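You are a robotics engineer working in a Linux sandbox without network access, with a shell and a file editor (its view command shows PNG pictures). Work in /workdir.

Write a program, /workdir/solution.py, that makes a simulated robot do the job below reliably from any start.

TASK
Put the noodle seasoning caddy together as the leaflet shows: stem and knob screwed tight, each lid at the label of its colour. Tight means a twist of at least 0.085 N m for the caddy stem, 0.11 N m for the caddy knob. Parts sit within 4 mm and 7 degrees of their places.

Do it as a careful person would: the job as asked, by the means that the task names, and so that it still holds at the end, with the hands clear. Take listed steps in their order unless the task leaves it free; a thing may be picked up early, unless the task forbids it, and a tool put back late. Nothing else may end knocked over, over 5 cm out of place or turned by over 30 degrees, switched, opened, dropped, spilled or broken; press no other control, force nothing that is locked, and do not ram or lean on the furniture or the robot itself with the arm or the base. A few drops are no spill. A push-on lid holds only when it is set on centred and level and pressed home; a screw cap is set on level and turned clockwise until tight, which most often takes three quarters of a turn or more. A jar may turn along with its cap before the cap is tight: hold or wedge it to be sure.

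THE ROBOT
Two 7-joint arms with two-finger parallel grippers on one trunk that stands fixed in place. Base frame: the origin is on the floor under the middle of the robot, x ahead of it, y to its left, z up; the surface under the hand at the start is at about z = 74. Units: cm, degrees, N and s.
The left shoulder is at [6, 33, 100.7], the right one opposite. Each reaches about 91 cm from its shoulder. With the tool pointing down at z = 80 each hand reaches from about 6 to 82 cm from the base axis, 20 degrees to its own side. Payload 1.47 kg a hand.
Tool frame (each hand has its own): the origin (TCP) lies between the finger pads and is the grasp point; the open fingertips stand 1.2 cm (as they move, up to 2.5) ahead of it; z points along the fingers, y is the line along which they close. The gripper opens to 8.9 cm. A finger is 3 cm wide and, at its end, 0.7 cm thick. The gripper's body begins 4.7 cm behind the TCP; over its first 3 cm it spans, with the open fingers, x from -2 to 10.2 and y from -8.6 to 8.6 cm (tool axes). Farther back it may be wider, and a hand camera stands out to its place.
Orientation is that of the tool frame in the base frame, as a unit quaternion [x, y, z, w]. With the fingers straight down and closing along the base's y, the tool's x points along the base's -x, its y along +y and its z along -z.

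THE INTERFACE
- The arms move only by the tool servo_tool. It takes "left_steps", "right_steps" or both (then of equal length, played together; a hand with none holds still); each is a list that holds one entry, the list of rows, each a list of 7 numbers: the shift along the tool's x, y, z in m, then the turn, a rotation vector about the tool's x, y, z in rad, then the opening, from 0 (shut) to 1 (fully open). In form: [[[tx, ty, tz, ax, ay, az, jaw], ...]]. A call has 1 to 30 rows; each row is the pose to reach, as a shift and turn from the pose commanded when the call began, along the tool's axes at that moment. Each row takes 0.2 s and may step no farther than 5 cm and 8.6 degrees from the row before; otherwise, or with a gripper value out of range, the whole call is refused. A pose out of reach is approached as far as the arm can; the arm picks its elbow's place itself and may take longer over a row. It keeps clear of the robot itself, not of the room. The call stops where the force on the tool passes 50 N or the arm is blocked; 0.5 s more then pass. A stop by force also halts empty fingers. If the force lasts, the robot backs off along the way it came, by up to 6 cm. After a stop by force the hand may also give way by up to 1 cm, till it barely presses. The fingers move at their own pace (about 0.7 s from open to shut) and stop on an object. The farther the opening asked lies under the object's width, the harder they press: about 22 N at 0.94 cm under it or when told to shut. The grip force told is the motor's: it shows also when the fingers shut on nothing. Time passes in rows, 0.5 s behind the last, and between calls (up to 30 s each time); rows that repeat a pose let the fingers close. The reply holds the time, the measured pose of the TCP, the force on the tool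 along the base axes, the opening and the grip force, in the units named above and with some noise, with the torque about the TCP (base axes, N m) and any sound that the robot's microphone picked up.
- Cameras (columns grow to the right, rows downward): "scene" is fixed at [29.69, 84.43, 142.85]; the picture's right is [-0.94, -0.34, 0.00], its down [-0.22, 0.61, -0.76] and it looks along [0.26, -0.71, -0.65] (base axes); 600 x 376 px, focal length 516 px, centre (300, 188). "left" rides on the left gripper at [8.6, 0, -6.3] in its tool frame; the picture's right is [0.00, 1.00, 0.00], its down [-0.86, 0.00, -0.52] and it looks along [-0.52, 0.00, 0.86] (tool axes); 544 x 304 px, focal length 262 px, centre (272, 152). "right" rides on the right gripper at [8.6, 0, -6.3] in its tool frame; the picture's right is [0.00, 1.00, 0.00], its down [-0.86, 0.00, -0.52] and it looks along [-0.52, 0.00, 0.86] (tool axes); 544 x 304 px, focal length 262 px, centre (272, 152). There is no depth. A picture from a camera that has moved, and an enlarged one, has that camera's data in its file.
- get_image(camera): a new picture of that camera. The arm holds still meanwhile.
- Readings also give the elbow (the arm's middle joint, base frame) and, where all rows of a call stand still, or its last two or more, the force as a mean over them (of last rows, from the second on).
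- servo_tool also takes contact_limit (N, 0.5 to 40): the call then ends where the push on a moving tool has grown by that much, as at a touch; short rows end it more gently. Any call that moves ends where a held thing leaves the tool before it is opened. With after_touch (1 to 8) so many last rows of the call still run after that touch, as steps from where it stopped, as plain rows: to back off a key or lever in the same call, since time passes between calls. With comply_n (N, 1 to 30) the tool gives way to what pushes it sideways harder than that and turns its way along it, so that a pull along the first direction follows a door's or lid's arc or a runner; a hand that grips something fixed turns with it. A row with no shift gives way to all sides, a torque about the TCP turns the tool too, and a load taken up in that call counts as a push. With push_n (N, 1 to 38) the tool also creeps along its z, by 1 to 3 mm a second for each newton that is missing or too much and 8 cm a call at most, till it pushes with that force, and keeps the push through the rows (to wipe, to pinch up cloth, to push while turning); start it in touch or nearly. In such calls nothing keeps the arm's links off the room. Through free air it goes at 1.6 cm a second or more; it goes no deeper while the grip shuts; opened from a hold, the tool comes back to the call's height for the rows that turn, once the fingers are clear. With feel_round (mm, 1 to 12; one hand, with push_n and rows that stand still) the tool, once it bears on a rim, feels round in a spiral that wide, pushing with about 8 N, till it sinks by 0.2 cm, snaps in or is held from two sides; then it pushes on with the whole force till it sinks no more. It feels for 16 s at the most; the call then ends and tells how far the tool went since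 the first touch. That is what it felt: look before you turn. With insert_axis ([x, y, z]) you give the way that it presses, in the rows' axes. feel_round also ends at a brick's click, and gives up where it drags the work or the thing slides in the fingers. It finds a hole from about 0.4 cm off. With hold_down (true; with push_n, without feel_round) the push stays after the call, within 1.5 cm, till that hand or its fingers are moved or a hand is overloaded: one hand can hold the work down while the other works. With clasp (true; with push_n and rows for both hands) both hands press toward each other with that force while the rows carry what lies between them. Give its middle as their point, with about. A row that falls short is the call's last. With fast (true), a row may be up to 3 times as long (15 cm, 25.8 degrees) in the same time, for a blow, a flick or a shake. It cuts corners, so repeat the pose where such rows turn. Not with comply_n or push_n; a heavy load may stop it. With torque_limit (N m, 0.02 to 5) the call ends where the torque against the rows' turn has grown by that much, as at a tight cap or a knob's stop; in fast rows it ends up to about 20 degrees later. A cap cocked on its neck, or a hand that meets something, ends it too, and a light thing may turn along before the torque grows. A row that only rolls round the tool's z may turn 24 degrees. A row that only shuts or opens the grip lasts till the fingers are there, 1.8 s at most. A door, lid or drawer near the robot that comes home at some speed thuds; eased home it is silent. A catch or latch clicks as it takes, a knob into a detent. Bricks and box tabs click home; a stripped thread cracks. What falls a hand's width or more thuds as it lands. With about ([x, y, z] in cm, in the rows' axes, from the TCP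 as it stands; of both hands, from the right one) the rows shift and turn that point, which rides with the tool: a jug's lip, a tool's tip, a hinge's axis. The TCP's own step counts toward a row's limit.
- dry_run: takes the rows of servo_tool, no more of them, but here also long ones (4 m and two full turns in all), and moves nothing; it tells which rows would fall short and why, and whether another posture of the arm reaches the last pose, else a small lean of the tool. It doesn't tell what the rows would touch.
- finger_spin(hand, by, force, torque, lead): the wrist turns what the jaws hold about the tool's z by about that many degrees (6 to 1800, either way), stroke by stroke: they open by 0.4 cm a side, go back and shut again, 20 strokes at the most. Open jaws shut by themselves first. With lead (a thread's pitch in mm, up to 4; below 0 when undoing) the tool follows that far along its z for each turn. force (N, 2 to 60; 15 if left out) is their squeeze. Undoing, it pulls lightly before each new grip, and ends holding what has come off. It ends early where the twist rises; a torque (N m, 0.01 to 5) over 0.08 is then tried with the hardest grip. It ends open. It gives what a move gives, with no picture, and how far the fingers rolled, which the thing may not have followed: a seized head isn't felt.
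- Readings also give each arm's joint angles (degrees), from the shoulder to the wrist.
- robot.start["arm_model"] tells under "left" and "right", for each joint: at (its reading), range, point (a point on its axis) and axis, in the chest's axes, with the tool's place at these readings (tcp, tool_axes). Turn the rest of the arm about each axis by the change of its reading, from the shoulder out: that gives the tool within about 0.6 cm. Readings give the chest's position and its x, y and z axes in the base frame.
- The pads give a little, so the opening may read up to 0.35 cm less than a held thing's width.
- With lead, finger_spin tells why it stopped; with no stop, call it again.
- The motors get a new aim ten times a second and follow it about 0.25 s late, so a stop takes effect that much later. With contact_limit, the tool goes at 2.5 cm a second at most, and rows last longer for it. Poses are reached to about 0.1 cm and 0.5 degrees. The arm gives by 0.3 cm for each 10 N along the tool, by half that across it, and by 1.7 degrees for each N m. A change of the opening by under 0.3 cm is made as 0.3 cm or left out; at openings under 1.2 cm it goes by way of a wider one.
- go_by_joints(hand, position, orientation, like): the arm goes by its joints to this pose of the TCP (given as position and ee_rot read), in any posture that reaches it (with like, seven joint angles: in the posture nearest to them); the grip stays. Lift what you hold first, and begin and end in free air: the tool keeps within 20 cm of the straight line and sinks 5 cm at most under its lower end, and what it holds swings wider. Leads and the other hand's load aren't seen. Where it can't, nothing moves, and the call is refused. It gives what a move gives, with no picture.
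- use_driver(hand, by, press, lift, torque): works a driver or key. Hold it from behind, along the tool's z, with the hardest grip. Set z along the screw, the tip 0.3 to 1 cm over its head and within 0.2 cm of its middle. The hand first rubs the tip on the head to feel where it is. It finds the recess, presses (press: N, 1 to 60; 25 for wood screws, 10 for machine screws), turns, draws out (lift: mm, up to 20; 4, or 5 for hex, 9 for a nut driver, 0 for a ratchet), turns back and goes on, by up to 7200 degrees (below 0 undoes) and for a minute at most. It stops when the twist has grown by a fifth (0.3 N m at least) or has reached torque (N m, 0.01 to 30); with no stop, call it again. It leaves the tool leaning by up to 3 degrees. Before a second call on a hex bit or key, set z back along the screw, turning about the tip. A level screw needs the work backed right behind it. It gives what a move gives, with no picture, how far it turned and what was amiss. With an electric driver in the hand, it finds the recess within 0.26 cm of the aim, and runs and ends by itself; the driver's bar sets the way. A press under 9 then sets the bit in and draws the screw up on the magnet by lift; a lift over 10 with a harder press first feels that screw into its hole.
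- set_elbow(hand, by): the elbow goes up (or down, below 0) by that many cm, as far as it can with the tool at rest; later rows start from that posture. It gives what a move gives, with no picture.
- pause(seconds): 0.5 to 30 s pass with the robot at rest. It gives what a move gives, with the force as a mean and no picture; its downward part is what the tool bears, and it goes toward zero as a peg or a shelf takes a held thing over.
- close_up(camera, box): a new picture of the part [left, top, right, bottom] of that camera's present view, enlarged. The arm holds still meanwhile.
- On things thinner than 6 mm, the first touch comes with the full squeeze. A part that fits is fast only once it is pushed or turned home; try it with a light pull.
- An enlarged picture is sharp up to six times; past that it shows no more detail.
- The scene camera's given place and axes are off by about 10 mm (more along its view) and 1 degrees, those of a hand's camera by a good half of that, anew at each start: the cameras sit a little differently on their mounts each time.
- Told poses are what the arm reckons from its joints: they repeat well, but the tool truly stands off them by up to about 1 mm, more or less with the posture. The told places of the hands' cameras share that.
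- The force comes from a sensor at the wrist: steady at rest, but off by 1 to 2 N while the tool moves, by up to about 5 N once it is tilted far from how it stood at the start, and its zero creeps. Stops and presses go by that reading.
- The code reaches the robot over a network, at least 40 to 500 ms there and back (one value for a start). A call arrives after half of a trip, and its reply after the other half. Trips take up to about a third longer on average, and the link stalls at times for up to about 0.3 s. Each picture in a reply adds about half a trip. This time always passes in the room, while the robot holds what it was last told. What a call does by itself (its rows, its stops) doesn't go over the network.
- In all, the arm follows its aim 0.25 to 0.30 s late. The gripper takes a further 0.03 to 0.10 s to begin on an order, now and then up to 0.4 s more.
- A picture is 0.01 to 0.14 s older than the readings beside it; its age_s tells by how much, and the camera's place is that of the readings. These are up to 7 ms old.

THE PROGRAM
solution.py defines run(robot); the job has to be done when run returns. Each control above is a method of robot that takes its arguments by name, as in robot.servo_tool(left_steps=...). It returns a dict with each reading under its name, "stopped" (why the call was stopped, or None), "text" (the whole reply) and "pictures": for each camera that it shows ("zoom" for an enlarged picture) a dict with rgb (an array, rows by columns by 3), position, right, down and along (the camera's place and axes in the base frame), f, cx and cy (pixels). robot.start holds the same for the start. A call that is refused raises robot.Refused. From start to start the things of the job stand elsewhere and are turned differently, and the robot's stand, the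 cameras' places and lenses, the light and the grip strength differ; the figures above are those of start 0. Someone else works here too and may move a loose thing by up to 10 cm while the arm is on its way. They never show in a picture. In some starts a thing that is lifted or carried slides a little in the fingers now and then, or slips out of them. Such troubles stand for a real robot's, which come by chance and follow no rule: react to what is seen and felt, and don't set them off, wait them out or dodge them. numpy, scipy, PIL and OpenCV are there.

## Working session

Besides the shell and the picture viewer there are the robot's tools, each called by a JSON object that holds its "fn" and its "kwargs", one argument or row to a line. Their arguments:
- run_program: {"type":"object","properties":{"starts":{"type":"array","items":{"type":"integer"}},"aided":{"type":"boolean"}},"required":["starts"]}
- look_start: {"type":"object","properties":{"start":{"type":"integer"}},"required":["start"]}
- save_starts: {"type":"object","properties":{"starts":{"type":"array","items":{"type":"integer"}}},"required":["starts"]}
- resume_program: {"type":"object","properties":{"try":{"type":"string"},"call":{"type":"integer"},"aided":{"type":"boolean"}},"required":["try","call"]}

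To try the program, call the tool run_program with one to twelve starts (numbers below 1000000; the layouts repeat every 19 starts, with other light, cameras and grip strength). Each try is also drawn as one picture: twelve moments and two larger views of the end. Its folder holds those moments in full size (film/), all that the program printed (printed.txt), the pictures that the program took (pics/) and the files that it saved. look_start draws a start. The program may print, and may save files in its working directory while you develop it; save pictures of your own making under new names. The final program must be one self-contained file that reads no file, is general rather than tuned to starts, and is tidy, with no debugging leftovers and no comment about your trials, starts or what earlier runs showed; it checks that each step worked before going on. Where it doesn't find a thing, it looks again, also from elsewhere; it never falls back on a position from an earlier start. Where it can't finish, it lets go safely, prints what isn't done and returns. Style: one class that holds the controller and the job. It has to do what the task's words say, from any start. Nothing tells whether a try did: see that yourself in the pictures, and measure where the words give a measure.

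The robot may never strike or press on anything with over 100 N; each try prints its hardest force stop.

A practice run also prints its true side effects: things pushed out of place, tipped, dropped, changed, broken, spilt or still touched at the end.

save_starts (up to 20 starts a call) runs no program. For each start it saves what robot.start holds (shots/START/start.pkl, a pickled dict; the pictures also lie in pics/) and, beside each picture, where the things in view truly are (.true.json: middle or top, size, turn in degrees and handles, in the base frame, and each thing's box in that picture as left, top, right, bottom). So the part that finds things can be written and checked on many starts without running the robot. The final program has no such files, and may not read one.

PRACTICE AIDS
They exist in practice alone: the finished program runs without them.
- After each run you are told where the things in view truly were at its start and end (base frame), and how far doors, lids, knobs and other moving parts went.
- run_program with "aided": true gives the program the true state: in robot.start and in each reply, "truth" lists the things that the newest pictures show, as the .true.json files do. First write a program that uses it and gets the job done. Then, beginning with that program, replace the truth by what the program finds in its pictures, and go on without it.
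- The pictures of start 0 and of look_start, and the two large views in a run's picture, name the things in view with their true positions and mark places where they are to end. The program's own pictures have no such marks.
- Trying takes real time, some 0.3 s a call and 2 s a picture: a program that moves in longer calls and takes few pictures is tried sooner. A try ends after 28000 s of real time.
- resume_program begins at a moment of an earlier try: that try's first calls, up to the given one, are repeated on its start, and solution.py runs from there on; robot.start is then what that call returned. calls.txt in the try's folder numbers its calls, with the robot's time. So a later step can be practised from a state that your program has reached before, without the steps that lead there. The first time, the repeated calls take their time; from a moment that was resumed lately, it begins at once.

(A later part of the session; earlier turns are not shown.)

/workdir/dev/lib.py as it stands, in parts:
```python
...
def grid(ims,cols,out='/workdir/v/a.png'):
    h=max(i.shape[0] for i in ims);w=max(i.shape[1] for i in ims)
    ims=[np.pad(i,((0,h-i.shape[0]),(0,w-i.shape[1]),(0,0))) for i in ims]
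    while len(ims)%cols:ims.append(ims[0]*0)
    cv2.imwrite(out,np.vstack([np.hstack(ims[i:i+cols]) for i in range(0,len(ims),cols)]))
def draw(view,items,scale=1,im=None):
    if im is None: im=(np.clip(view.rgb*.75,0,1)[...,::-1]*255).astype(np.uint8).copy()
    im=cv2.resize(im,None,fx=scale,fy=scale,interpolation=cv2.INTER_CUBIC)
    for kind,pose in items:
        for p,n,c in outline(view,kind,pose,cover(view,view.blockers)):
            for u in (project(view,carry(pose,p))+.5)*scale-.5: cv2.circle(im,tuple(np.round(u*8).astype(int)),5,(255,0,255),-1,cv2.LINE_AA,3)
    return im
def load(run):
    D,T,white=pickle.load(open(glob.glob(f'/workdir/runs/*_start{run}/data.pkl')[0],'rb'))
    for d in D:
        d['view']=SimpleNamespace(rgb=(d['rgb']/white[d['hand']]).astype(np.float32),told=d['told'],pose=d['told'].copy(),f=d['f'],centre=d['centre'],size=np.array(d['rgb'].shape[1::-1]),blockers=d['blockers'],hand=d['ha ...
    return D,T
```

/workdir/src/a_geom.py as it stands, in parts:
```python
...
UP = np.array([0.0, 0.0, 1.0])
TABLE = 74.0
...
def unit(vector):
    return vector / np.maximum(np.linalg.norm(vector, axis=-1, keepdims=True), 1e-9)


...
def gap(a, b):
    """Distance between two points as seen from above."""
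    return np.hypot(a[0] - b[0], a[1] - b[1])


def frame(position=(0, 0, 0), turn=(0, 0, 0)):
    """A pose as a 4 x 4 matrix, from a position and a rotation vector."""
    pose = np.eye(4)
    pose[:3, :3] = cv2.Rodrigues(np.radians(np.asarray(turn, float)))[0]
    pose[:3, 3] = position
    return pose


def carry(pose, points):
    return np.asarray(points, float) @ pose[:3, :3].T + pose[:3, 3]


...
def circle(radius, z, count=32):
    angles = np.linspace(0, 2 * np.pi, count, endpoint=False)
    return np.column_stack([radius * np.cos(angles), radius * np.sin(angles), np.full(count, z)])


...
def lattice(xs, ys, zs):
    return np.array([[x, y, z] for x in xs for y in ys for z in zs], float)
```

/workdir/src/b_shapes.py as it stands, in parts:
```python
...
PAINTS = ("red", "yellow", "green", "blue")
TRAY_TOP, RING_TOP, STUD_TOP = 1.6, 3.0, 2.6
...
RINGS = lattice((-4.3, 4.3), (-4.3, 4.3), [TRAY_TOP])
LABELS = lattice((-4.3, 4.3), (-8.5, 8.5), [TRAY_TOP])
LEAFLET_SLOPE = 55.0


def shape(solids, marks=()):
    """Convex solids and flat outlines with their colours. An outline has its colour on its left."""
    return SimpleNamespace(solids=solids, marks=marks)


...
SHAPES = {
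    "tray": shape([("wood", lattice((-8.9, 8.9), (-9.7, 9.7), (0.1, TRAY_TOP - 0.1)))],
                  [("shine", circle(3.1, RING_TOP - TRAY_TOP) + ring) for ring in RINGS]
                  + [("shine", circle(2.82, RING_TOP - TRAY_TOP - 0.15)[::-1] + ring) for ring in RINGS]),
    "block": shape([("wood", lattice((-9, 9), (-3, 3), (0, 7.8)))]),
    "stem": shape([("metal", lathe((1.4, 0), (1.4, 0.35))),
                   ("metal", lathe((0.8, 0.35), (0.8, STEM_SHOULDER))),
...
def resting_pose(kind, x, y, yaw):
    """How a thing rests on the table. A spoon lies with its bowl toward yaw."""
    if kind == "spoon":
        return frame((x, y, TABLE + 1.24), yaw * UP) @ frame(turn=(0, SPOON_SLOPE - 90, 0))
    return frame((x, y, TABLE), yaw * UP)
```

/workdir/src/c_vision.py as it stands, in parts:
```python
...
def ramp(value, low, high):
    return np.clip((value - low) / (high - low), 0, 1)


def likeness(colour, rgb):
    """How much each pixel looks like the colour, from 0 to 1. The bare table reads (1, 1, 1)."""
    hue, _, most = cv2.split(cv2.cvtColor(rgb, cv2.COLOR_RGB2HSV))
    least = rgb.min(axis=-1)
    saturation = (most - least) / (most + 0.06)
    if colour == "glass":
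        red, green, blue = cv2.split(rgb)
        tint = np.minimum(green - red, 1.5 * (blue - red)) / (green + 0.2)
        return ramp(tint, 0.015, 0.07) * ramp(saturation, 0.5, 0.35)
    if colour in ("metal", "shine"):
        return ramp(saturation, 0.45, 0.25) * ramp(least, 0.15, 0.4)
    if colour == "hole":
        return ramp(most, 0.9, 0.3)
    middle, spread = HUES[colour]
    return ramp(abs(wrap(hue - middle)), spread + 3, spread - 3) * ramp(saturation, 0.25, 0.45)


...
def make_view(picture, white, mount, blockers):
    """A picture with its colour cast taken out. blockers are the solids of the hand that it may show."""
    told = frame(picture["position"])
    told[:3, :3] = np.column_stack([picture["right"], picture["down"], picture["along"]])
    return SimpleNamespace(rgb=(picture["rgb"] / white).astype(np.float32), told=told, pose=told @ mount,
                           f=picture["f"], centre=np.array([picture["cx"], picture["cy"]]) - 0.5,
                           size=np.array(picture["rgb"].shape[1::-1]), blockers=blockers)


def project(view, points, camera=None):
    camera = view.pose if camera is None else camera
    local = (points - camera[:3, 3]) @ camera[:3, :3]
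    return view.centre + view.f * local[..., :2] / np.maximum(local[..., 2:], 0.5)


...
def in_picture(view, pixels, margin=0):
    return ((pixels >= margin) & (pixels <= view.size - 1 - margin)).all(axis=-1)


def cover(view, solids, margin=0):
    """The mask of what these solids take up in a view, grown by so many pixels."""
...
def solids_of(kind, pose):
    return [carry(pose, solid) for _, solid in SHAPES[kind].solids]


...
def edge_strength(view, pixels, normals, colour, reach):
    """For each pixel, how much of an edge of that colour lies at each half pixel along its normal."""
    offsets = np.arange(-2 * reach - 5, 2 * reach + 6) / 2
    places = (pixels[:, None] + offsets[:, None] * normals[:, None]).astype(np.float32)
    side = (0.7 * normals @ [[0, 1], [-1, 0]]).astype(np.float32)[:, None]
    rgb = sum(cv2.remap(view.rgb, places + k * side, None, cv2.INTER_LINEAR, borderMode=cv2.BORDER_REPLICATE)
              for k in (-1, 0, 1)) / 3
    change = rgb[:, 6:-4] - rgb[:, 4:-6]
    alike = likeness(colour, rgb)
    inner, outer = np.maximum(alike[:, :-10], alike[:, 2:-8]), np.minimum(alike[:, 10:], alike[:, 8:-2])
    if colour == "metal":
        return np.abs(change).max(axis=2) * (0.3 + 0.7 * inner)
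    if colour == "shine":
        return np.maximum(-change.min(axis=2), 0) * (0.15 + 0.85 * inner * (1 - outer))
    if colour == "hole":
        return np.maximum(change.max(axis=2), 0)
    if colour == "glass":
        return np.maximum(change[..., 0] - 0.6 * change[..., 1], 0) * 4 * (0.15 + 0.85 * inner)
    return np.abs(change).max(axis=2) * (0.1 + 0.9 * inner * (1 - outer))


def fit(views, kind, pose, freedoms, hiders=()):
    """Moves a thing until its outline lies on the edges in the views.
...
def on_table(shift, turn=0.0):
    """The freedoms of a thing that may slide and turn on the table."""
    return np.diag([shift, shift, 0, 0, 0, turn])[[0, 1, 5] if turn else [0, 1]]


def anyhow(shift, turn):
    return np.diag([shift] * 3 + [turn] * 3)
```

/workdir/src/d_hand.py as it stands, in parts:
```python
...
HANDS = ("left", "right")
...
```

View /workdir/v/a.png

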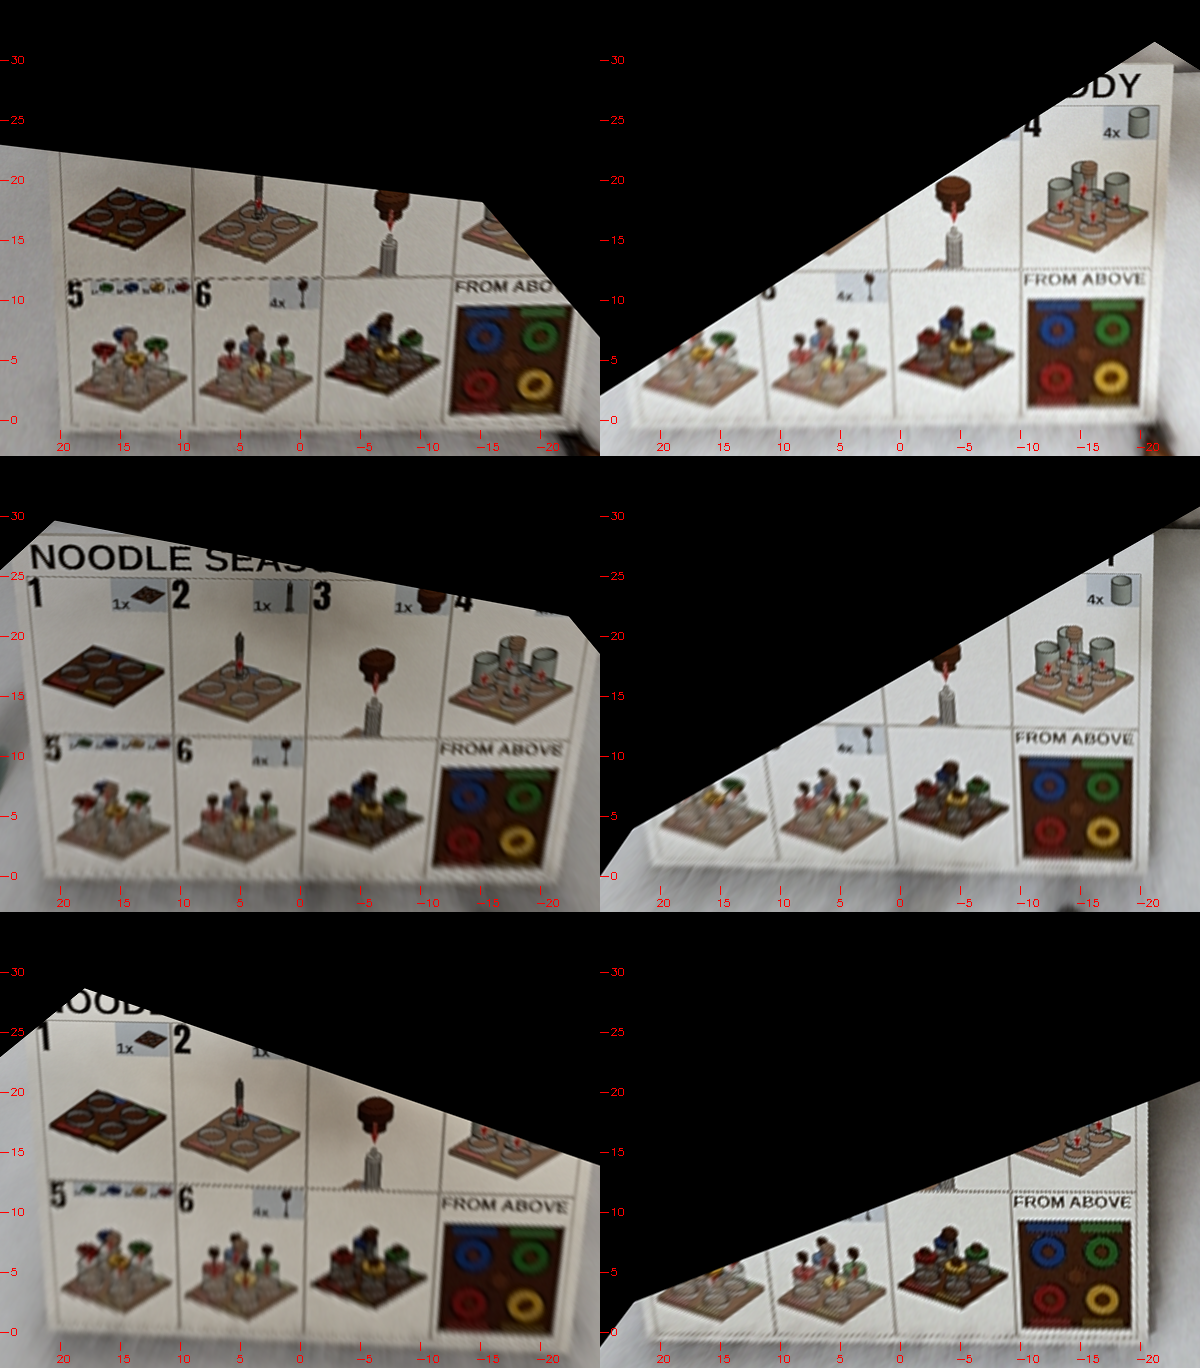

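```bash
cd /workdir; cat > dev/t3.py <<'EOF'
import sys,time;sys.path.insert(0,'dev')
from lib import *
def kindof(n):
    for k in PAINTS+('tray','stem','knob','block','leaflet','spoon','pot'):
        if k in n:return k
def calibrate(views,things,free):
    mount=np.eye(4)
    for rnd in range(2):
        M=[]
        for v in views:
            v.pose=v.told@mount
            for i,(k,P) in enumerate(things):
                if not in_picture(v,project(v,P[:3,3]),10):continue
                f=fit([v],k,P,on_table(1 if rnd==0 else .3,2*(k=='tray')));f=fit([v],k,f.pose,anyhow(.3,1))
                if f.support>.5:M+=[(i,*m) for m in f.matches]
        def res(x):
            m=frame(x[:3],x[3:6]);o=[x[:6]*1,x[6:8]*1]
            Ps=[frame((*(P[:2,3]+d[:2]),P[2,3]+x[6]*free[0]),d[2]*UP)@frame(-P[:3,3])@P for (k,P),d in zip(things,x[8:].reshape(-1,3))]
            for i,v,p,n,s in M:
                u=project(v,carry(Ps[i],p),v.told@m);u=v.centre+(u-v.centre)*(1+x[7]*.01*free[1]);o.append(((u-s)*n).sum(1))
            return np.concatenate(o+[x[8:]*np.tile([.1,.1,1],len(things))])
        r=least_squares(res,np.zeros(8+3*len(things)),loss='cauchy',f_scale=.5);mount=frame(r.x[:3],r.x[3:6])
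    return mount,r
mounts={}
for s in (1,3,5,6,12,16,17):
    D,T=load(s)
    for h in HANDS:
        V=[d['view'] for d in D if d['tag']=='cal' and d['hand']==h]
        th=[(kindof(t['name']),resting_pose(kindof(t['name']),*t['centre'][:2],t['yaw']-90)) for t in T if kindof(t['name']) in (PAINTS+('tray',) if h=='right' else ('tray',))]
        if h=='left':th=[(k,P@frame(turn=90*UP)) for k,P in th]
        else: th=[(k,P) for k,P in th if k!='tray']
        for free in((1,0),(0,0),(1,1)):
            t=time.time();m,r=calibrate(V,th,free);print(s,h,free,r.x[:8],r.x[8:11],round(r.cost),len(r.fun),round(time.time()-t,1))
            if free==(1,0):mounts[s,h]=m
pickle.dump(mounts,open('dev/mounts.pkl','wb'))
EOF
python dev/t3.py
```

```text
1 left (1, 0) [ 0.61  0.18 -0.21  0.07 -0.03  0.1  -0.18 -0.  ] [-0.22 -0.05 -0.11] 735 6911 2.9
1 left (0, 0) [ 0.61  0.21 -0.37  0.01  0.   -0.15  0.    0.  ] [-0.23 -0.05  0.13] 859 6900 2.7
1 left (1, 1) [ 0.62  0.25 -0.56  0.18 -0.05  0.1  -0.18  1.13] [-0.22 -0.05 -0.11] 719 6898 2.7
1 right (1, 0) [-0.13 -0.06 -1.2   0.07  0.18 -0.3  -0.05  0.  ] [ 0.14  0.12 -0.1 ] 197 2761 2.7
1 right (0, 0) [-0.11 -0.05 -1.24  0.06  0.14 -0.2  -0.   -0.  ] [ 0.13  0.09 -0.11] 197 2758 2.9
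1 right (1, 1) [-0.13 -0.07 -1.08  0.06  0.19 -0.3  -0.05 -0.36] [ 0.14  0.12 -0.1 ] 195 2761 3.0
3 left (1, 0) [-0.19 -0.02 -0.48  0.3  -1.27 -0.08 -0.25  0.  ] [ 0.04  0.   -0.68] 619 6890 2.7
3 left (0, 0) [-0.15 -0.11 -0.72 -0.02 -1.34 -0.01  0.   -0.  ] [ 0.03  0.03 -0.76] 910 6890 2.7
3 left (1, 1) [-0.19  0.02 -0.72  0.36 -1.26 -0.04 -0.25  0.76] [ 0.04  0.   -0.72] 613 6893 2.8
3 right (1, 0) [ 0.07  0.24  0.48  0.38  0.27 -0.16 -0.    0.  ] [-0.03 -0.04 -0.15] 220 2842 2.9
3 right (0, 0) [ 0.07  0.24  0.48  0.38  0.28 -0.16 -0.    0.  ] [-0.03 -0.04 -0.15] 220 2848 3.0
3 right (1, 1) [ 0.05  0.24  0.66  0.36  0.3  -0.1   0.02 -0.71] [-0.03 -0.05 -0.1 ] 215 2856 2.9
5 left (1, 0) [-0.77 -0.38  0.18 -0.49  0.79 -0.01 -0.24  0.  ] [-0.06  0.09  0.39] 681 6952 2.5
5 left (0, 0) [-0.73 -0.45 -0.04 -0.76  0.77 -0.16 -0.   -0.  ] [-0.09  0.1   0.53] 909 6951 2.5
5 left (1, 1) [-0.78 -0.34 -0.13 -0.43  0.81 -0.12 -0.24  1.01] [-0.07  0.09  0.5 ] 673 6960 2.6
5 right (1, 0) [-0.15  0.52 -0.77  0.33  0.26 -0.38  0.04 -0.  ] [ 0.04  0.22 -0.01] 165 2566 2.4
5 right (0, 0) [-0.15  0.51 -0.74  0.34  0.27 -0.39  0.    0.  ] [0.04 0.22 0.04] 168 2566 2.5
5 right (1, 1) [-0.15  0.52 -0.66  0.33  0.27 -0.39  0.04 -0.37] [0.04 0.22 0.07] 164 2565 2.7
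6 left (1, 0) [-0.59 -0.26  0.52 -0.26  0.11  0.02 -0.23  0.  ] [ 0.03  0.06 -0.38] 647 6761 2.9
6 left (0, 0) [-0.54 -0.31  0.3  -0.47 -0.03  0.42 -0.    0.  ] [ 0.02  0.08 -0.8 ] 876 6784 3.0
6 left (1, 1) [-0.59 -0.24  0.38 -0.22  0.09  0.08 -0.23  0.47] [ 0.03  0.06 -0.44] 647 6775 2.8
6 right (1, 0) [ 0.82 -0.35 -0.4   0.19  0.03 -0.06  0.01  0.  ] [ 0. -0.  0.] 107 1648 1.7
6 right (0, 0) [ 0.82 -0.35 -0.4   0.19  0.04 -0.07  0.    0.  ] [0. 0. 0.] 107 1648 1.8
6 right (1, 1) [ 0.82 -0.37 -0.14  0.17  0.04 -0.08 -0.   -0.77] [-0.  0. -0.] 106 1650 1.7
12 left (1, 0) [ 0.34 -0.32  0.05  0.79  0.06 -0.24 -0.18 -0.  ] [-0.03 -0.03 -0.21] 582 6967 2.8
12 left (0, 0) [ 0.38 -0.35 -0.13  0.61  0.02 -0.25  0.    0.  ] [-0.05 -0.02 -0.22] 767 6976 2.7
12 left (1, 1) [ 0.34 -0.29 -0.21  0.83  0.06 -0.23 -0.18  0.85] [-0.03 -0.03 -0.22] 579 6979 2.7
12 right (1, 0) [ 0.37  0.35 -1.22 -0.22  0.69  0.11  0.01 -0.  ] [ 0.2  -0.18 -0.18] 162 2438 2.4
12 right (0, 0) [ 0.36  0.34 -1.22 -0.23  0.71  0.06  0.    0.  ] [ 0.21 -0.17 -0.21] 163 2439 2.4
12 right (1, 1) [ 0.37  0.35 -1.18 -0.22  0.69  0.1   0.02 -0.14] [ 0.2  -0.18 -0.2 ] 164 2440 2.3
16 left (1, 0) [-0.2  -0.12  0.47  0.09 -0.   -0.82 -0.24 -0.  ] [ 0.01  0.01 -0.09] 623 6990 2.6
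16 left (0, 0) [-0.15 -0.14  0.24 -0.1  -0.12 -0.62  0.   -0.  ] [-0.    0.04 -0.31] 886 6984 2.6
16 left (1, 1) [-0.2  -0.1   0.32  0.13 -0.   -0.82 -0.24  0.49] [ 0.01  0.01 -0.09] 617 6986 2.5
16 right (1, 0) [ 0.33  0.22 -1.44  0.26 -0.19  0.49  0.09 -0.  ] [-0.19  0.17 -0.16] 184 2796 2.8
16 right (0, 0) [ 0.32  0.21 -1.34  0.31 -0.17  0.42 -0.    0.  ] [-0.18  0.18  0.03] 197 2804 2.7
16 right (1, 1) [ 0.33  0.22 -1.31  0.25 -0.2   0.48  0.1  -0.41] [-0.19  0.18  0.01] 184 2799 2.7
17 left (1, 0) [ 0.25 -0.18  1.16 -0.02 -0.56 -0.28 -0.23 -0.  ] [ 0.01 -0.03 -0.16] 665 7015 2.6
17 left (0, 0) [ 0.28 -0.19  0.92 -0.2  -0.63 -0.2  -0.   -0.  ] [-0.   -0.01 -0.25] 934 7030 2.6
17 left (1, 1) [ 0.25 -0.17  1.12 -0.01 -0.56 -0.28 -0.23  0.12] [ 0.01 -0.03 -0.16] 671 7039 2.6
17 right (1, 0) [ 0.44  0.31 -0.02 -0.8  -0.81  0.01  0.01  0.  ] [ 0.1  -0.1   0.16] 182 2538 2.4
17 right (0, 0) [ 0.44  0.31 -0.01 -0.8  -0.82  0.    0.    0.  ] [ 0.1  -0.1   0.21] 182 2535 2.4
17 right (1, 1) [ 0.44  0.3   0.14 -0.83 -0.81 -0.02  0.01 -0.6 ] [ 0.1  -0.1   0.18] 177 2534 2.5
```

```bash
cd /workdir; cat > dev/t4.py <<'EOF'
import sys,time;sys.path.insert(0,'dev')
from lib import *
mounts=pickle.load(open('dev/mounts.pkl','rb'));ims=[]
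for s in (1,3,6,12,16):
    D,T=load(s);t=[t for t in T if 'tray' in t['name']][0];P0=resting_pose('tray',*t['centre'][:2],t['yaw']);M=[]
    for d in D:
        if d['tag']=='cal' and d['hand']=='left':
            v=d['view'];v.pose=v.told@mounts[s,'left'];f=fit([v],'tray',P0,on_table(.3,1));f=fit([v],'tray',f.pose,anyhow(.3,1));M+=f.matches
    if s in(1,6):ims+=[draw(d['view'],[],1.5) for d in D if d['tag']=='cal' and d['hand']=='left'][:2]
    def res(x):
        m=frame(x[:3],x[3:6]);P=frame((*x[6:8],0))@P0@frame(turn=x[8]*UP);o=[x[9:]*.1]
        for v,p,n,s_ in M:
            q=p.copy();c=np.sign(p)*(4.3,4.3,0);rad=unit((p-c)*(1,1,0));r=np.hypot(*(p-c)[:,:2].T)
            if len(p)==0:continue
            if p[:,2].max()<2: q=p+np.sign(p)*(x[9],x[10],0)+(p[:,2:]>.8)*x[11]*UP
            elif r.mean()>3: q=p+rad*x[12]+x[13]*UP
            else: q=p+rad*x[14]+x[15]*UP
            o.append(((project(v,carry(P,q),v.told@m)-s_)*n).sum(1))
        return np.concatenate(o)
    r=least_squares(res,np.zeros(16),loss='cauchy',f_scale=.5);print(s,r.x[:9],r.x[9:],r.cost)
grid(ims,2)
EOF
python dev/t4.py
```

```text
1 [ 0.61  0.2  -0.32  0.07 -0.04  0.09 -0.22 -0.05 -0.1 ] [ 0.05  0.05 -0.16  0.02 -0.16 -0.01 -0.19] 645.6995897615691
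3 [-0.2   0.02 -0.56  0.34 -1.25 -0.09  0.04 -0.   -0.66] [ 0.05  0.05 -0.23  0.01 -0.24 -0.01 -0.29] 529.6567451854279
6 [-0.59 -0.24  0.4  -0.24  0.11 -0.06  0.03  0.06 -0.31] [ 0.05  0.06 -0.28  0.03 -0.22 -0.01 -0.27] 470.06504498892184
12 [ 0.35 -0.29 -0.03  0.81  0.06 -0.25 -0.03 -0.04 -0.2 ] [ 0.06  0.06 -0.2   0.01 -0.17  0.   -0.21] 494.23401062456566
16 [-0.2  -0.11  0.36  0.09 -0.01 -0.79  0.01  0.01 -0.12] [ 0.05  0.05 -0.25  0.02 -0.23 -0.01 -0.28] 507.02878608057244
```

View /workdir/v/a.png

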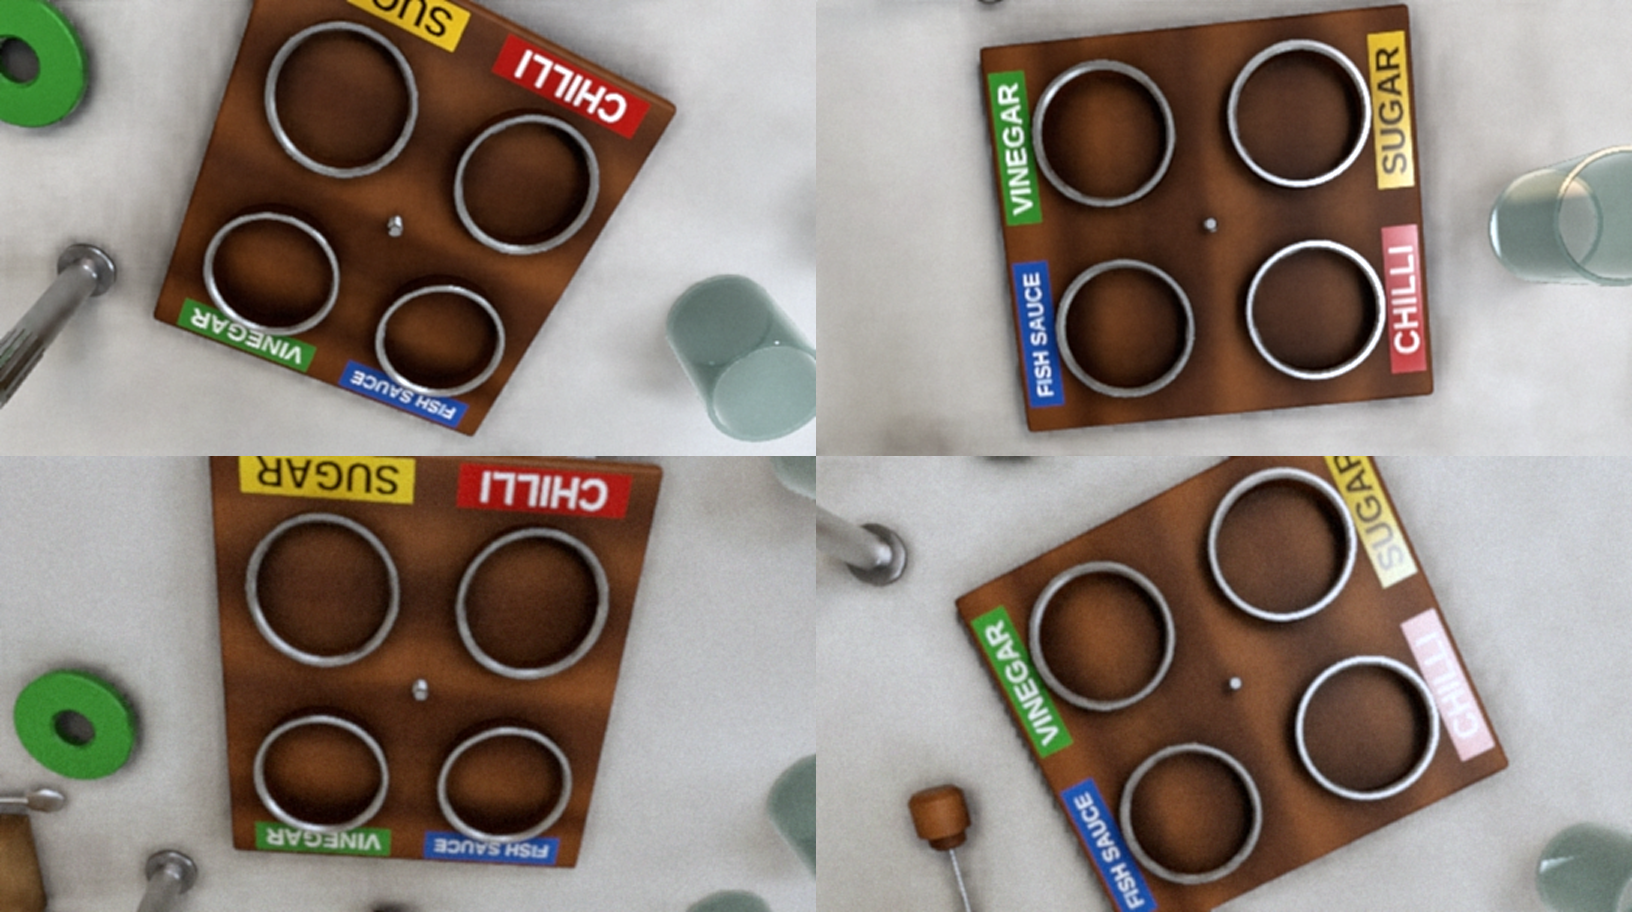

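```bash
cd /workdir; python - <<'EOF'
import re
s=open('src/b_shapes.py').read()
s=s.replace('''lattice((-8.9, 8.9), (-9.7, 9.7), (0.1, TRAY_TOP - 0.1)))],
                  [("shine", circle(3.1, RING_TOP - TRAY_TOP) + ring) for ring in RINGS]
                  + [("shine", circle(2.82, RING_TOP - TRAY_TOP - 0.15)[::-1] + ring) for ring in RINGS]),''','''lattice((-8.95, 8.95), (-9.75, 9.75), (0.1, 1.3)))],
                  [("shine", bead + ring) for ring in RINGS for bead in (circle(3.12, 1.2), circle(2.81, 1.0)[::-1])]),''')
open('src/b_shapes.py','w').write(s)
EOF
cat > dev/t5.py <<'EOF'
import sys,time;sys.path.insert(0,'dev')
from lib import *
for s in (1,3,5,6,12,16,17):
    D,T=load(s)
    for h in HANDS:
        o=[]
        for d in D:
            if d['tag']=='survey' and d['hand']==h:
                v=d['view'];u=project(v,lattice(np.arange(40,64),np.arange(-25,60),[74]));u=u[in_picture(v,u)].astype(int);px=v.rgb[u[:,1],u[:,0]];o.append(np.median(px[px[:,1]>np.median(px[:,1])*.9],0))
        print(s,h,[f'{c[1]:.2f} {c[0]/c[1]:.2f} {c[2]/c[1]:.2f}' for c in o])
EOF
python dev/t5.py; python dev/t3.py | grep '(1, 0)' | grep left
```

```text
1 left ['0.96 1.01 1.00', '1.03 1.00 1.00', '1.00 1.01 0.99', '0.99 1.00 1.00']
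1 right ['1.16 1.00 1.02', '1.06 1.00 1.01', '1.00 1.00 1.01', '0.91 1.00 1.00']
3 left ['0.96 1.01 1.00', '0.86 1.01 0.99', '0.91 1.01 0.98', '0.88 1.01 0.99']
3 right ['1.12 0.99 1.01', '1.05 1.00 1.02', '1.24 0.99 1.02', '1.16 0.99 1.01']
5 left ['0.92 1.01 1.00', '0.90 1.00 1.00', '0.85 1.01 0.99', '0.94 1.01 0.99']
5 right ['1.03 0.99 1.02', '1.16 1.00 1.02', '1.04 0.99 1.02', '0.98 0.99 1.02']
6 left ['1.05 1.00 1.00', '0.95 1.00 1.00', '0.87 1.00 0.99', '0.90 1.00 0.99']
6 right ['1.17 0.98 1.02', '1.12 0.99 1.02', '1.19 0.99 1.03', '0.90 1.00 0.98']
12 left ['1.10 1.01 1.00', '1.10 1.00 1.00', '0.98 1.01 0.99', '1.09 1.00 1.00']
12 right ['1.12 1.00 1.01', '1.01 1.00 1.00', '1.07 1.00 1.00', '1.07 1.00 1.00']
16 left ['0.96 1.01 0.99', '0.92 1.00 1.00', '0.88 1.01 0.97', '0.98 1.01 0.99']
16 right ['1.09 1.01 1.02', '1.09 0.99 1.02', '1.03 0.99 1.01', '1.08 1.00 1.01']
17 left ['1.05 1.01 0.99', '1.05 1.01 0.99', '0.98 1.02 0.99', '0.98 1.01 0.98']
17 right ['1.16 0.98 1.03', '1.12 0.99 1.03', '1.05 0.99 1.02', '1.02 0.99 1.03']
1 left (1, 0) [ 0.61  0.2  -0.33  0.06 -0.03  0.07  0.05 -0.  ] [-0.22 -0.06 -0.07] 611 6802 3.1
3 left (1, 0) [-0.19  0.04 -0.58  0.36 -1.26 -0.1  -0.03 -0.  ] [ 0.05 -0.   -0.65] 488 6775 3.0
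5 left (1, 0) [-0.75 -0.37  0.07 -0.51  0.78 -0.14 -0.01  0.  ] [-0.06  0.08  0.51] 539 6786 2.7
6 left (1, 0) [-0.6  -0.25  0.42 -0.25  0.12 -0.01 -0.03 -0.  ] [ 0.04  0.06 -0.36] 541 6910 2.9
12 left (1, 0) [ 0.35 -0.29 -0.06  0.81  0.05 -0.26  0.04  0.  ] [-0.02 -0.04 -0.19] 428 6752 2.7
16 left (1, 0) [-0.2  -0.11  0.36  0.07 -0.01 -0.78 -0.03 -0.  ] [ 0.01  0.   -0.13] 479 6946 2.6
17 left (1, 0) [ 0.25 -0.19  1.05 -0.07 -0.55 -0.35 -0.03 -0.  ] [ 0.01 -0.04 -0.08] 560 7123 2.7
```

```bash
cd /workdir/src; mv a_geom.py 1_geom.py; mv b_shapes.py 2_shapes.py; mv c_vision.py 3_vision.py; mv d_hand.py 5_hand.py; mv e_robot.py 7_robot.py; cd ..; sed -i 's/\[a-d\]_\*/[1-6]_*/' dev/lib.py
python - <<'EOF'
s=open('src/2_shapes.py').read()
s=s.replace('LEAFLET_SLOPE = 55.0\n','''LEAFLET_FACE = frame(turn=(0, -62, 0))
LEAFLET_PLAN = carry(LEAFLET_FACE, [(1.2, -10.8, 0), (1.2, -19.9, 0), (10.4, -19.9, 0), (10.4, -10.8, 0)])
''')
s=s.replace('''    "stem": shape(''','''    "leaflet": shape([("paper", np.array([(x, y, z) for x, z in ((0, 0), (14, 26.5), (19.3, 0)) for y in (-21, 21)]))],
                     [("wood", LEAFLET_PLAN[::-1])]),
    "stem": shape(''')
open('src/2_shapes.py','w').write(s)
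s=open('src/3_vision.py').read()
s=s.replace('''    if colour in ("metal", "shine"):''','''    if colour == "ink":
        return ramp(least, 0.8, 0.45)
    if colour in ("metal", "shine", "paper"):''')
s=s.replace('''    if colour == "metal":
        return np.abs''','''    if colour in ("metal", "paper"):
        return np.abs''')
s=s.replace("blockers=blockers)","blockers=blockers, maps={})")
open('src/3_vision.py','w').write(s)
s=open('dev/lib.py').read()
s=s.replace("hand=d['hand'])","hand=d['hand'],maps={})")
s+='''
def kindof(n):
    for k in PAINTS+('tray','stem','knob','block','leaflet','spoon','pot'):
        if k in n:return k
'''
open('dev/lib.py','w').write(s)
EOF
cat > src/4_find.py <<'EOF'
# ---------------------------------------------------------------- finding things on the table

CELL, CORNER, CELLS = 0.3, np.array([15.0, -48.0]), (280, 420)


def spots(radii, heights, middle=(0, 0, 0)):
    return np.vstack([circle(radius, z, int(4 + 3 * radius)) for radius in radii for z in heights]) + middle


def border(half_x, half_y, z):
    along = np.linspace(-1, 1, 7)
    return np.vstack([lattice(half_x * along, (-half_y, half_y), [z]), lattice((-half_x, half_x), half_y * along, [z])])


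# For each kind: the turns to try, and points round its foot with a colour that speaks for or against it.
PROBES = {
    "tray": (range(0, 180, 3), [
        ("wood", 0.6, np.vstack([spots([1], [0], ring) for ring in RINGS] + [lattice([-8.2, 0, 8.2], [-6, 6], [1.6])])),
        ("shine", 0.4, np.vstack([spots([2.95], [1.2], ring) for ring in RINGS])),
        ("wood", -0.3, border(9.6, 10.4, 1.6))]),
    "block": (range(0, 180, 4), [
        ("wood", 1.0, np.vstack([border(8.4, 2.4, z) for z in (1, 7.5)])),
        ("wood", -0.5, border(10, 4, 7.5))]),
    "leaflet": (range(-45, 46, 2), [
        ("ink", 0.5, carry(LEAFLET_FACE, lattice((2, 4, 6, 8, 9.6), (-19, -16.6, -14, -11.6), [0]))),
        ("ink", 0.5, carry(LEAFLET_FACE, lattice((4.5, 16.5), (-17, -14, -7, -4, 4, 7, 14, 17), [0]))),
        ("ink", -1.0, carry(LEAFLET_FACE, lattice((0.3, 12.5), np.linspace(-20, 20, 9), [0]))),
        ("ink", -0.5, carry(LEAFLET_FACE, lattice((2, 8, 9.6), (-9, -1.5, 1.5, 9, 11.5, 19.5), [0])))]),
    "pot": ([0], [("glass", 1.0, spots((1, 2.3), (1, 3.5, 6.3))), ("glass", -0.5, spots([5], [3.5]))]),
    "stem": ([0], [("contrast", 1.0, spots([0.3], range(1, 12, 2))), ("contrast", -0.7, spots([2.5], (3, 9)))]),
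    "knob": ([0], [("wood", 1.0, spots((0.7, 1.5), [2.2])), ("wood", -0.7, spots([2.8], [2.2]))]),
    "spoon": (range(0, 360, 6), [
        ("wood", 0.8, spots([0.7], [1.4], (-0.8, 0, 0))),
        ("wood", -0.5, spots([2.4], [1.4], (-0.8, 0, 0))),
        ("contrast", 0.5, np.array([(x, 0, 0.9 if x < 4 else 0.3) for x in (1.5, 2.3, 3.1, 3.9, 4.7, 5.5, 6, 6.4)])),
        ("contrast", -0.3, lattice((3, 4.5), (-1.2, 1.2), [0.9]))]),
    **{paint: ([0], [(paint, 1.0, spots((1.5, 2.3), [1.6])), (paint, -0.7, spots([3.8], [1.6]))]) for paint in PAINTS},
}


def colour_map(view, colour):
    """The likeness of a whole picture. Bare metal is told by its contrast with what lies round it."""
    if colour not in view.maps:
        if colour == "contrast":
            grey = (view.rgb.mean(axis=2) * 150).clip(0, 255).astype(np.uint8)
            ground = cv2.medianBlur(grey, 2 * int(view.f / 16) + 1).astype(np.float32)
            view.maps[colour] = ramp(abs(grey - ground) / (ground + 20), 0.03, 0.2) * likeness("metal", view.rgb)
        else:
            view.maps[colour] = likeness(colour, view.rgb)
    return view.maps[colour]


def plan_view(view, image, height):
    """What a picture shows of the level plane at that height over the table, cell by cell."""
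    grid = np.array([[0, CELL, CORNER[0]], [CELL, 0, CORNER[1]], [0, 0, TABLE + height], [0, 0, 1]])
    lens = np.array([[view.f, 0, view.centre[0]], [0, view.f, view.centre[1]], [0, 0, 1]])
    return cv2.warpPerspective(image.astype(np.float32), lens @ np.linalg.inv(view.pose)[:3] @ grid, CELLS[::-1],
                               flags=cv2.INTER_LINEAR | cv2.WARP_INVERSE_MAP)


def candidates(views, kind, explained, count):
    """The likeliest resting poses of a kind of thing with their scores, leaving out the explained solids."""
    yaws, probes = PROBES[kind]
    free = [~cover(view, [*view.blockers, *explained], view.f / 130) for view in views]
    planes, pad = {}, 90
    for colour, _, points in probes:
        for height in set(points[:, 2].round(1)):
            seen = sum(plan_view(view, mask, height) for view, mask in zip(views, free))
            shown = sum(plan_view(view, mask * colour_map(view, colour), height) for view, mask in zip(views, free))
            planes[colour, height] = np.pad(shown / (seen + 0.3), pad)
    best, turn = np.full(CELLS, -1, np.float32), np.zeros(CELLS)
    for yaw in yaws:
        score = np.zeros(CELLS, np.float32)
        for colour, weight, points in probes:
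            starts = pad + np.round(carry(frame(turn=yaw * UP), points)[:, :2] / CELL).astype(int)
            score += weight / len(points) * sum(planes[colour, height][row:, column:][:CELLS[0], :CELLS[1]]
                                                for (row, column), height in zip(starts, points[:, 2].round(1)))
        turn[score > best] = yaw
        best = np.maximum(best, score)
    found = []
    for _ in range(count):
        row, column = np.unravel_index(best.argmax(), CELLS)
        found.append((best[row, column], resting_pose(kind, *CORNER + CELL * np.array([row, column]), turn[row, column])))
        cv2.circle(best, (int(column), int(row)), 6, -1, -1)
    return found
EOF
cat > dev/t6.py <<'EOF'
import sys,time;sys.path.insert(0,'dev')
from lib import *
mounts=pickle.load(open('dev/mounts.pkl','rb'));ims=[]
for s in (1,3,5,6,12,16,17):
    D,T=load(s);V=[d['view'] for d in D if d['tag']=='survey'];t0=time.time()
    if len(sys.argv)<2:
        for v in V:v.pose=v.told@mounts[s,v.hand]
    found=[];print('\nstart',s)
    for kind in ('tray','leaflet','block',*PAINTS,'pot','pot','pot','pot','knob','stem',*['spoon']*4,'spoon','pot','knob','stem','red','yellow','green','blue'):
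        ex=[q for k,P in found for q in solids_of(k,P)]
        C=candidates(V,kind,ex,2);sc,P=C[0]
        f=fit(V,kind,P,on_table(.4,{'spoon':5,'tray':2,'block':2,'leaflet':1}.get(kind,0)),ex)
        c=carry(f.pose,{'spoon':(0,0,-2.45),'leaflet':(9.65,0,0)}.get(kind,(0,0,0)))
        e=min(gap(c,t['centre']) for t in T if kindof(t['name'])==kind)
        if len(found)==17:print('X',end='')
        print(f'{kind} {sc:.2f}/{C[1][0]:.2f} s{f.support:.2f} e{e:.1f}',end=' | ')
        if len(found)<17:found.append((kind,f.pose))
    print(time.time()-t0)
    ims+=[draw(V[k],found) for k in (2,6)]
grid(ims,4)
EOF
python dev/t6.py
```

```text
start 1
tray 0.79/0.57 s0.77 e0.2 | leaflet 0.53/0.43 s0.83 e0.2 | block 0.84/0.65 s0.84 e0.1 | red 0.94/0.33 s0.82 e0.1 | yellow 0.95/0.29 s0.87 e0.2 | green 0.86/0.29 s0.86 e0.2 | blue 0.95/0.33 s0.81 e0.2 | pot 0.82/0.80 s0.73 e0.3 | pot 0.80/0.77 s0.80 e0.4 | pot 0.77/0.75 s0.73 e0.2 | pot 0.75/0.64 s0.84 e0.3 | knob 0.83/0.57 s1.00 e0.3 | stem 0.60/0.57 s0.70 e74.6 | spoon 1.10/1.01 s0.93 e0.2 | spoon 1.01/0.96 s0.76 e0.2 | spoon 0.96/0.93 s0.82 e0.1 | spoon 0.93/0.86 s0.83 e0.1 | Xspoon 0.86/0.65 s0.50 e50.6 | Xpot 0.06/0.06 s0.02 e16.4 | Xknob 0.58/0.34 s0.36 e94.5 | Xstem 0.58/0.52 s0.85 e0.2 | Xred 0.07/0.05 s0.14 e44.0 | Xyellow 0.02/0.02 s0.08 e57.3 | Xgreen 0.00/0.00 s0.00 e43.0 | Xblue 0.00/0.00 s0.11 e37.2 | 4.561936616897583

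start 3
tray 0.82/0.57 s0.86 e0.1 | leaflet 0.64/0.44 s0.60 e0.4 | block 0.71/0.53 s0.92 e0.1 | red 0.82/0.39 s0.80 e0.1 | yellow 0.92/0.30 s0.81 e0.2 | green 0.76/0.26 s0.88 e0.2 | blue 0.89/0.37 s0.84 e0.1 | pot 0.68/0.64 s0.69 e0.2 | pot 0.64/0.54 s0.79 e0.1 | pot 0.54/0.47 s0.51 e0.3 | pot 0.44/0.33 s0.71 e0.1 | knob 0.88/0.57 s0.91 e0.1 | stem 0.48/0.39 s0.91 e0.1 | spoon 1.13/1.05 s0.74 e0.1 | spoon 1.05/1.01 s0.88 e0.2 | spoon 1.01/0.97 s0.81 e0.1 | spoon 0.97/0.92 s0.65 e0.4 | Xspoon 0.61/0.43 s0.33 e32.0 | Xpot 0.05/0.05 s0.00 e22.5 | Xknob 0.28/0.25 s0.20 e82.2 | Xstem 0.39/0.33 s0.24 e35.9 | Xred 0.03/0.03 s0.04 e45.4 | Xyellow 0.04/0.04 s0.06 e54.0 | Xgreen 0.00/0.00 s0.17 e37.3 | Xblue 0.00/0.00 s0.12 e20.0 | 4.743864059448242

start 5
tray 0.73/0.55 s0.71 e0.2 | leaflet 0.68/0.43 s0.59 e0.4 | block 0.73/0.51 s0.95 e0.2 | red 0.94/0.36 s0.91 e0.2 | yellow 0.91/0.28 s0.89 e0.2 | green 0.88/0.31 s0.95 e0.2 | blue 0.93/0.34 s0.88 e0.2 | pot 0.77/0.75 s0.82 e0.2 | pot 0.75/0.65 s0.77 e0.1 | pot 0.65/0.60 s0.81 e0.0 | pot 0.60/0.47 s0.66 e0.1 | knob 0.88/0.59 s0.92 e0.1 | stem 0.65/0.53 s0.92 e0.1 | spoon 1.16/1.15 s0.88 e0.3 | spoon 1.15/1.14 s0.84 e0.2 | spoon 1.14/1.01 s0.91 e0.2 | spoon 0.92/0.83 s0.88 e0.2 | Xspoon 0.46/0.46 s0.30 e32.5 | Xpot 0.06/0.06 s0.00 e16.0 | Xknob 0.13/0.08 s0.13 e63.3 | Xstem 0.53/0.45 s0.48 e72.7 | Xred 0.02/0.02 s0.00 e49.8 | Xyellow 0.03/0.03 s0.11 e8.9 | Xgreen 0.00/0.00 s0.32 e40.9 | Xblue 0.00/0.00 s0.00 e40.8 | 4.369712591171265

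start 6
tray 0.81/0.57 s0.79 e0.2 | leaflet 0.41/0.40 s0.88 e0.3 | block 0.76/0.61 s0.90 e0.1 | red 0.92/0.31 s0.93 e0.1 | yellow 0.94/0.30 s0.86 e0.3 | green 0.81/0.30 s0.89 e0.2 | blue 0.93/0.34 s0.80 e0.3 | pot 0.63/0.60 s0.55 e0.3 | pot 0.60/0.51 s0.63 e0.1 | pot 0.51/0.47 s0.58 e0.3 | pot 0.47/0.40 s0.55 e0.2 | knob 0.79/0.58 s0.89 e0.2 | stem 0.67/0.45 s0.85 e0.1 | spoon 1.14/0.94 s0.82 e0.4 | spoon 0.94/0.93 s0.88 e0.1 | spoon 0.93/0.91 s0.92 e0.1 | spoon 0.91/0.76 s0.94 e0.2 | Xspoon 0.72/0.61 s0.36 e46.6 | Xpot 0.07/0.07 s0.00 e24.4 | Xknob 0.51/0.41 s0.00 e97.2 | Xstem 0.47/0.39 s0.37 e19.7 | Xred 0.05/0.04 s0.04 e30.8 | Xyellow 0.03/0.03 s0.08 e52.4 | Xgreen 0.01/0.01 s0.26 e52.5 | Xblue 0.00/0.00 s0.04 e28.3 | 4.329026699066162

start 12
tray 0.82/0.59 s0.86 e0.1 | leaflet 0.50/0.37 s0.70 e0.2 | block 0.85/0.63 s0.97 e0.2 | red 0.94/0.34 s0.85 e0.0 | yellow 0.94/0.30 s0.85 e0.1 | green 0.85/0.30 s0.88 e0.1 | blue 0.92/0.36 s0.93 e0.0 | pot 0.81/0.81 s0.74 e0.1 | pot 0.81/0.78 s0.77 e0.0 | pot 0.78/0.77 s0.80 e0.1 | pot 0.77/0.59 s0.81 e0.1 | knob 0.81/0.55 s0.88 e0.0 | stem 0.59/0.55 s0.67 e73.5 | spoon 1.15/1.08 s0.77 e0.0 | spoon 1.08/0.97 s0.86 e0.1 | spoon 0.97/0.97 s0.83 e0.1 | spoon 0.97/0.90 s0.70 e0.1 | Xspoon 0.64/0.61 s0.39 e43.5 | Xpot 0.09/0.08 s0.00 e6.8 | Xknob 0.38/0.32 s0.55 e87.8 | Xstem 0.55/0.52 s0.00 e13.4 | Xred 0.05/0.04 s0.04 e34.1 | Xyellow 0.03/0.02 s0.08 e46.6 | Xgreen 0.01/0.01 s0.25 e48.5 | Xblue 0.00/0.00 s0.00 e31.3 | 4.439379453659058

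start 16
tray 0.75/0.55 s0.68 e0.1 | leaflet 0.68/0.48 s0.64 e0.2 | block 0.81/0.60 s0.80 e0.2 | red 0.94/0.33 s0.88 e0.3 | yellow 0.94/0.27 s0.81 e0.3 | green 0.81/0.27 s0.80 e0.2 | blue 0.94/0.33 s0.86 e0.2 | pot 0.72/0.70 s0.55 e0.1 | pot 0.70/0.68 s0.70 e0.1 | pot 0.68/0.55 s0.68 e0.1 | pot 0.55/0.43 s0.58 e0.1 | knob 0.88/0.63 s0.92 e0.0 | stem 0.62/0.61 s0.71 e24.1 | spoon 1.14/1.11 s0.81 e0.1 | spoon 1.11/0.99 s0.78 e0.3 | spoon 0.99/0.97 s0.82 e0.1 | spoon 0.97/0.88 s0.86 e0.2 | Xspoon 0.45/0.43 s0.50 e39.4 | Xpot 0.08/0.08 s0.00 e6.6 | Xknob 0.08/0.08 s0.07 e58.6 | Xstem 0.62/0.60 s0.82 e0.2 | Xred 0.02/0.02 s0.08 e22.1 | Xyellow 0.02/0.02 s0.08 e50.0 | Xgreen 0.00/0.00 s0.20 e29.9 | Xblue 0.00/0.00 s0.12 e42.6 | 3.9909615516662598

start 17
tray 0.87/0.59 s0.93 e0.0 | leaflet 0.40/0.39 s0.31 e74.9 | block 0.83/0.61 s0.98 e0.2 | red 0.93/0.32 s0.89 e0.1 | yellow 0.96/0.29 s0.86 e0.0 | green 0.84/0.30 s0.93 e0.0 | blue 0.94/0.31 s0.87 e0.1 | pot 0.52/0.49 s0.55 e0.2 | pot 0.49/0.43 s0.53 e0.2 | pot 0.41/0.36 s0.04 e15.8 | pot 0.20/0.20 s0.01 e16.2 | knob 0.80/0.61 s1.00 e0.0 | stem 0.64/0.56 s0.98 e0.1 | spoon 1.13/1.03 s0.90 e0.0 | spoon 1.07/1.01 s0.89 e0.0 | spoon 1.01/0.96 s0.49 e0.3 | spoon 0.92/0.84 s0.76 e0.2 | Xspoon 0.73/0.72 s0.36 e64.2 | Xpot 0.14/0.13 s0.00 e8.8 | Xknob 0.56/0.50 s0.53 e93.9 | Xstem 0.49/0.44 s0.43 e12.4 | Xred 0.25/0.20 s0.31 e36.1 | Xyellow 0.11/0.11 s0.20 e48.6 | Xgreen 0.10/0.09 s0.15 e28.2 | Xblue 0.07/0.07 s0.23 e54.5 | 3.8667733669281006
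```

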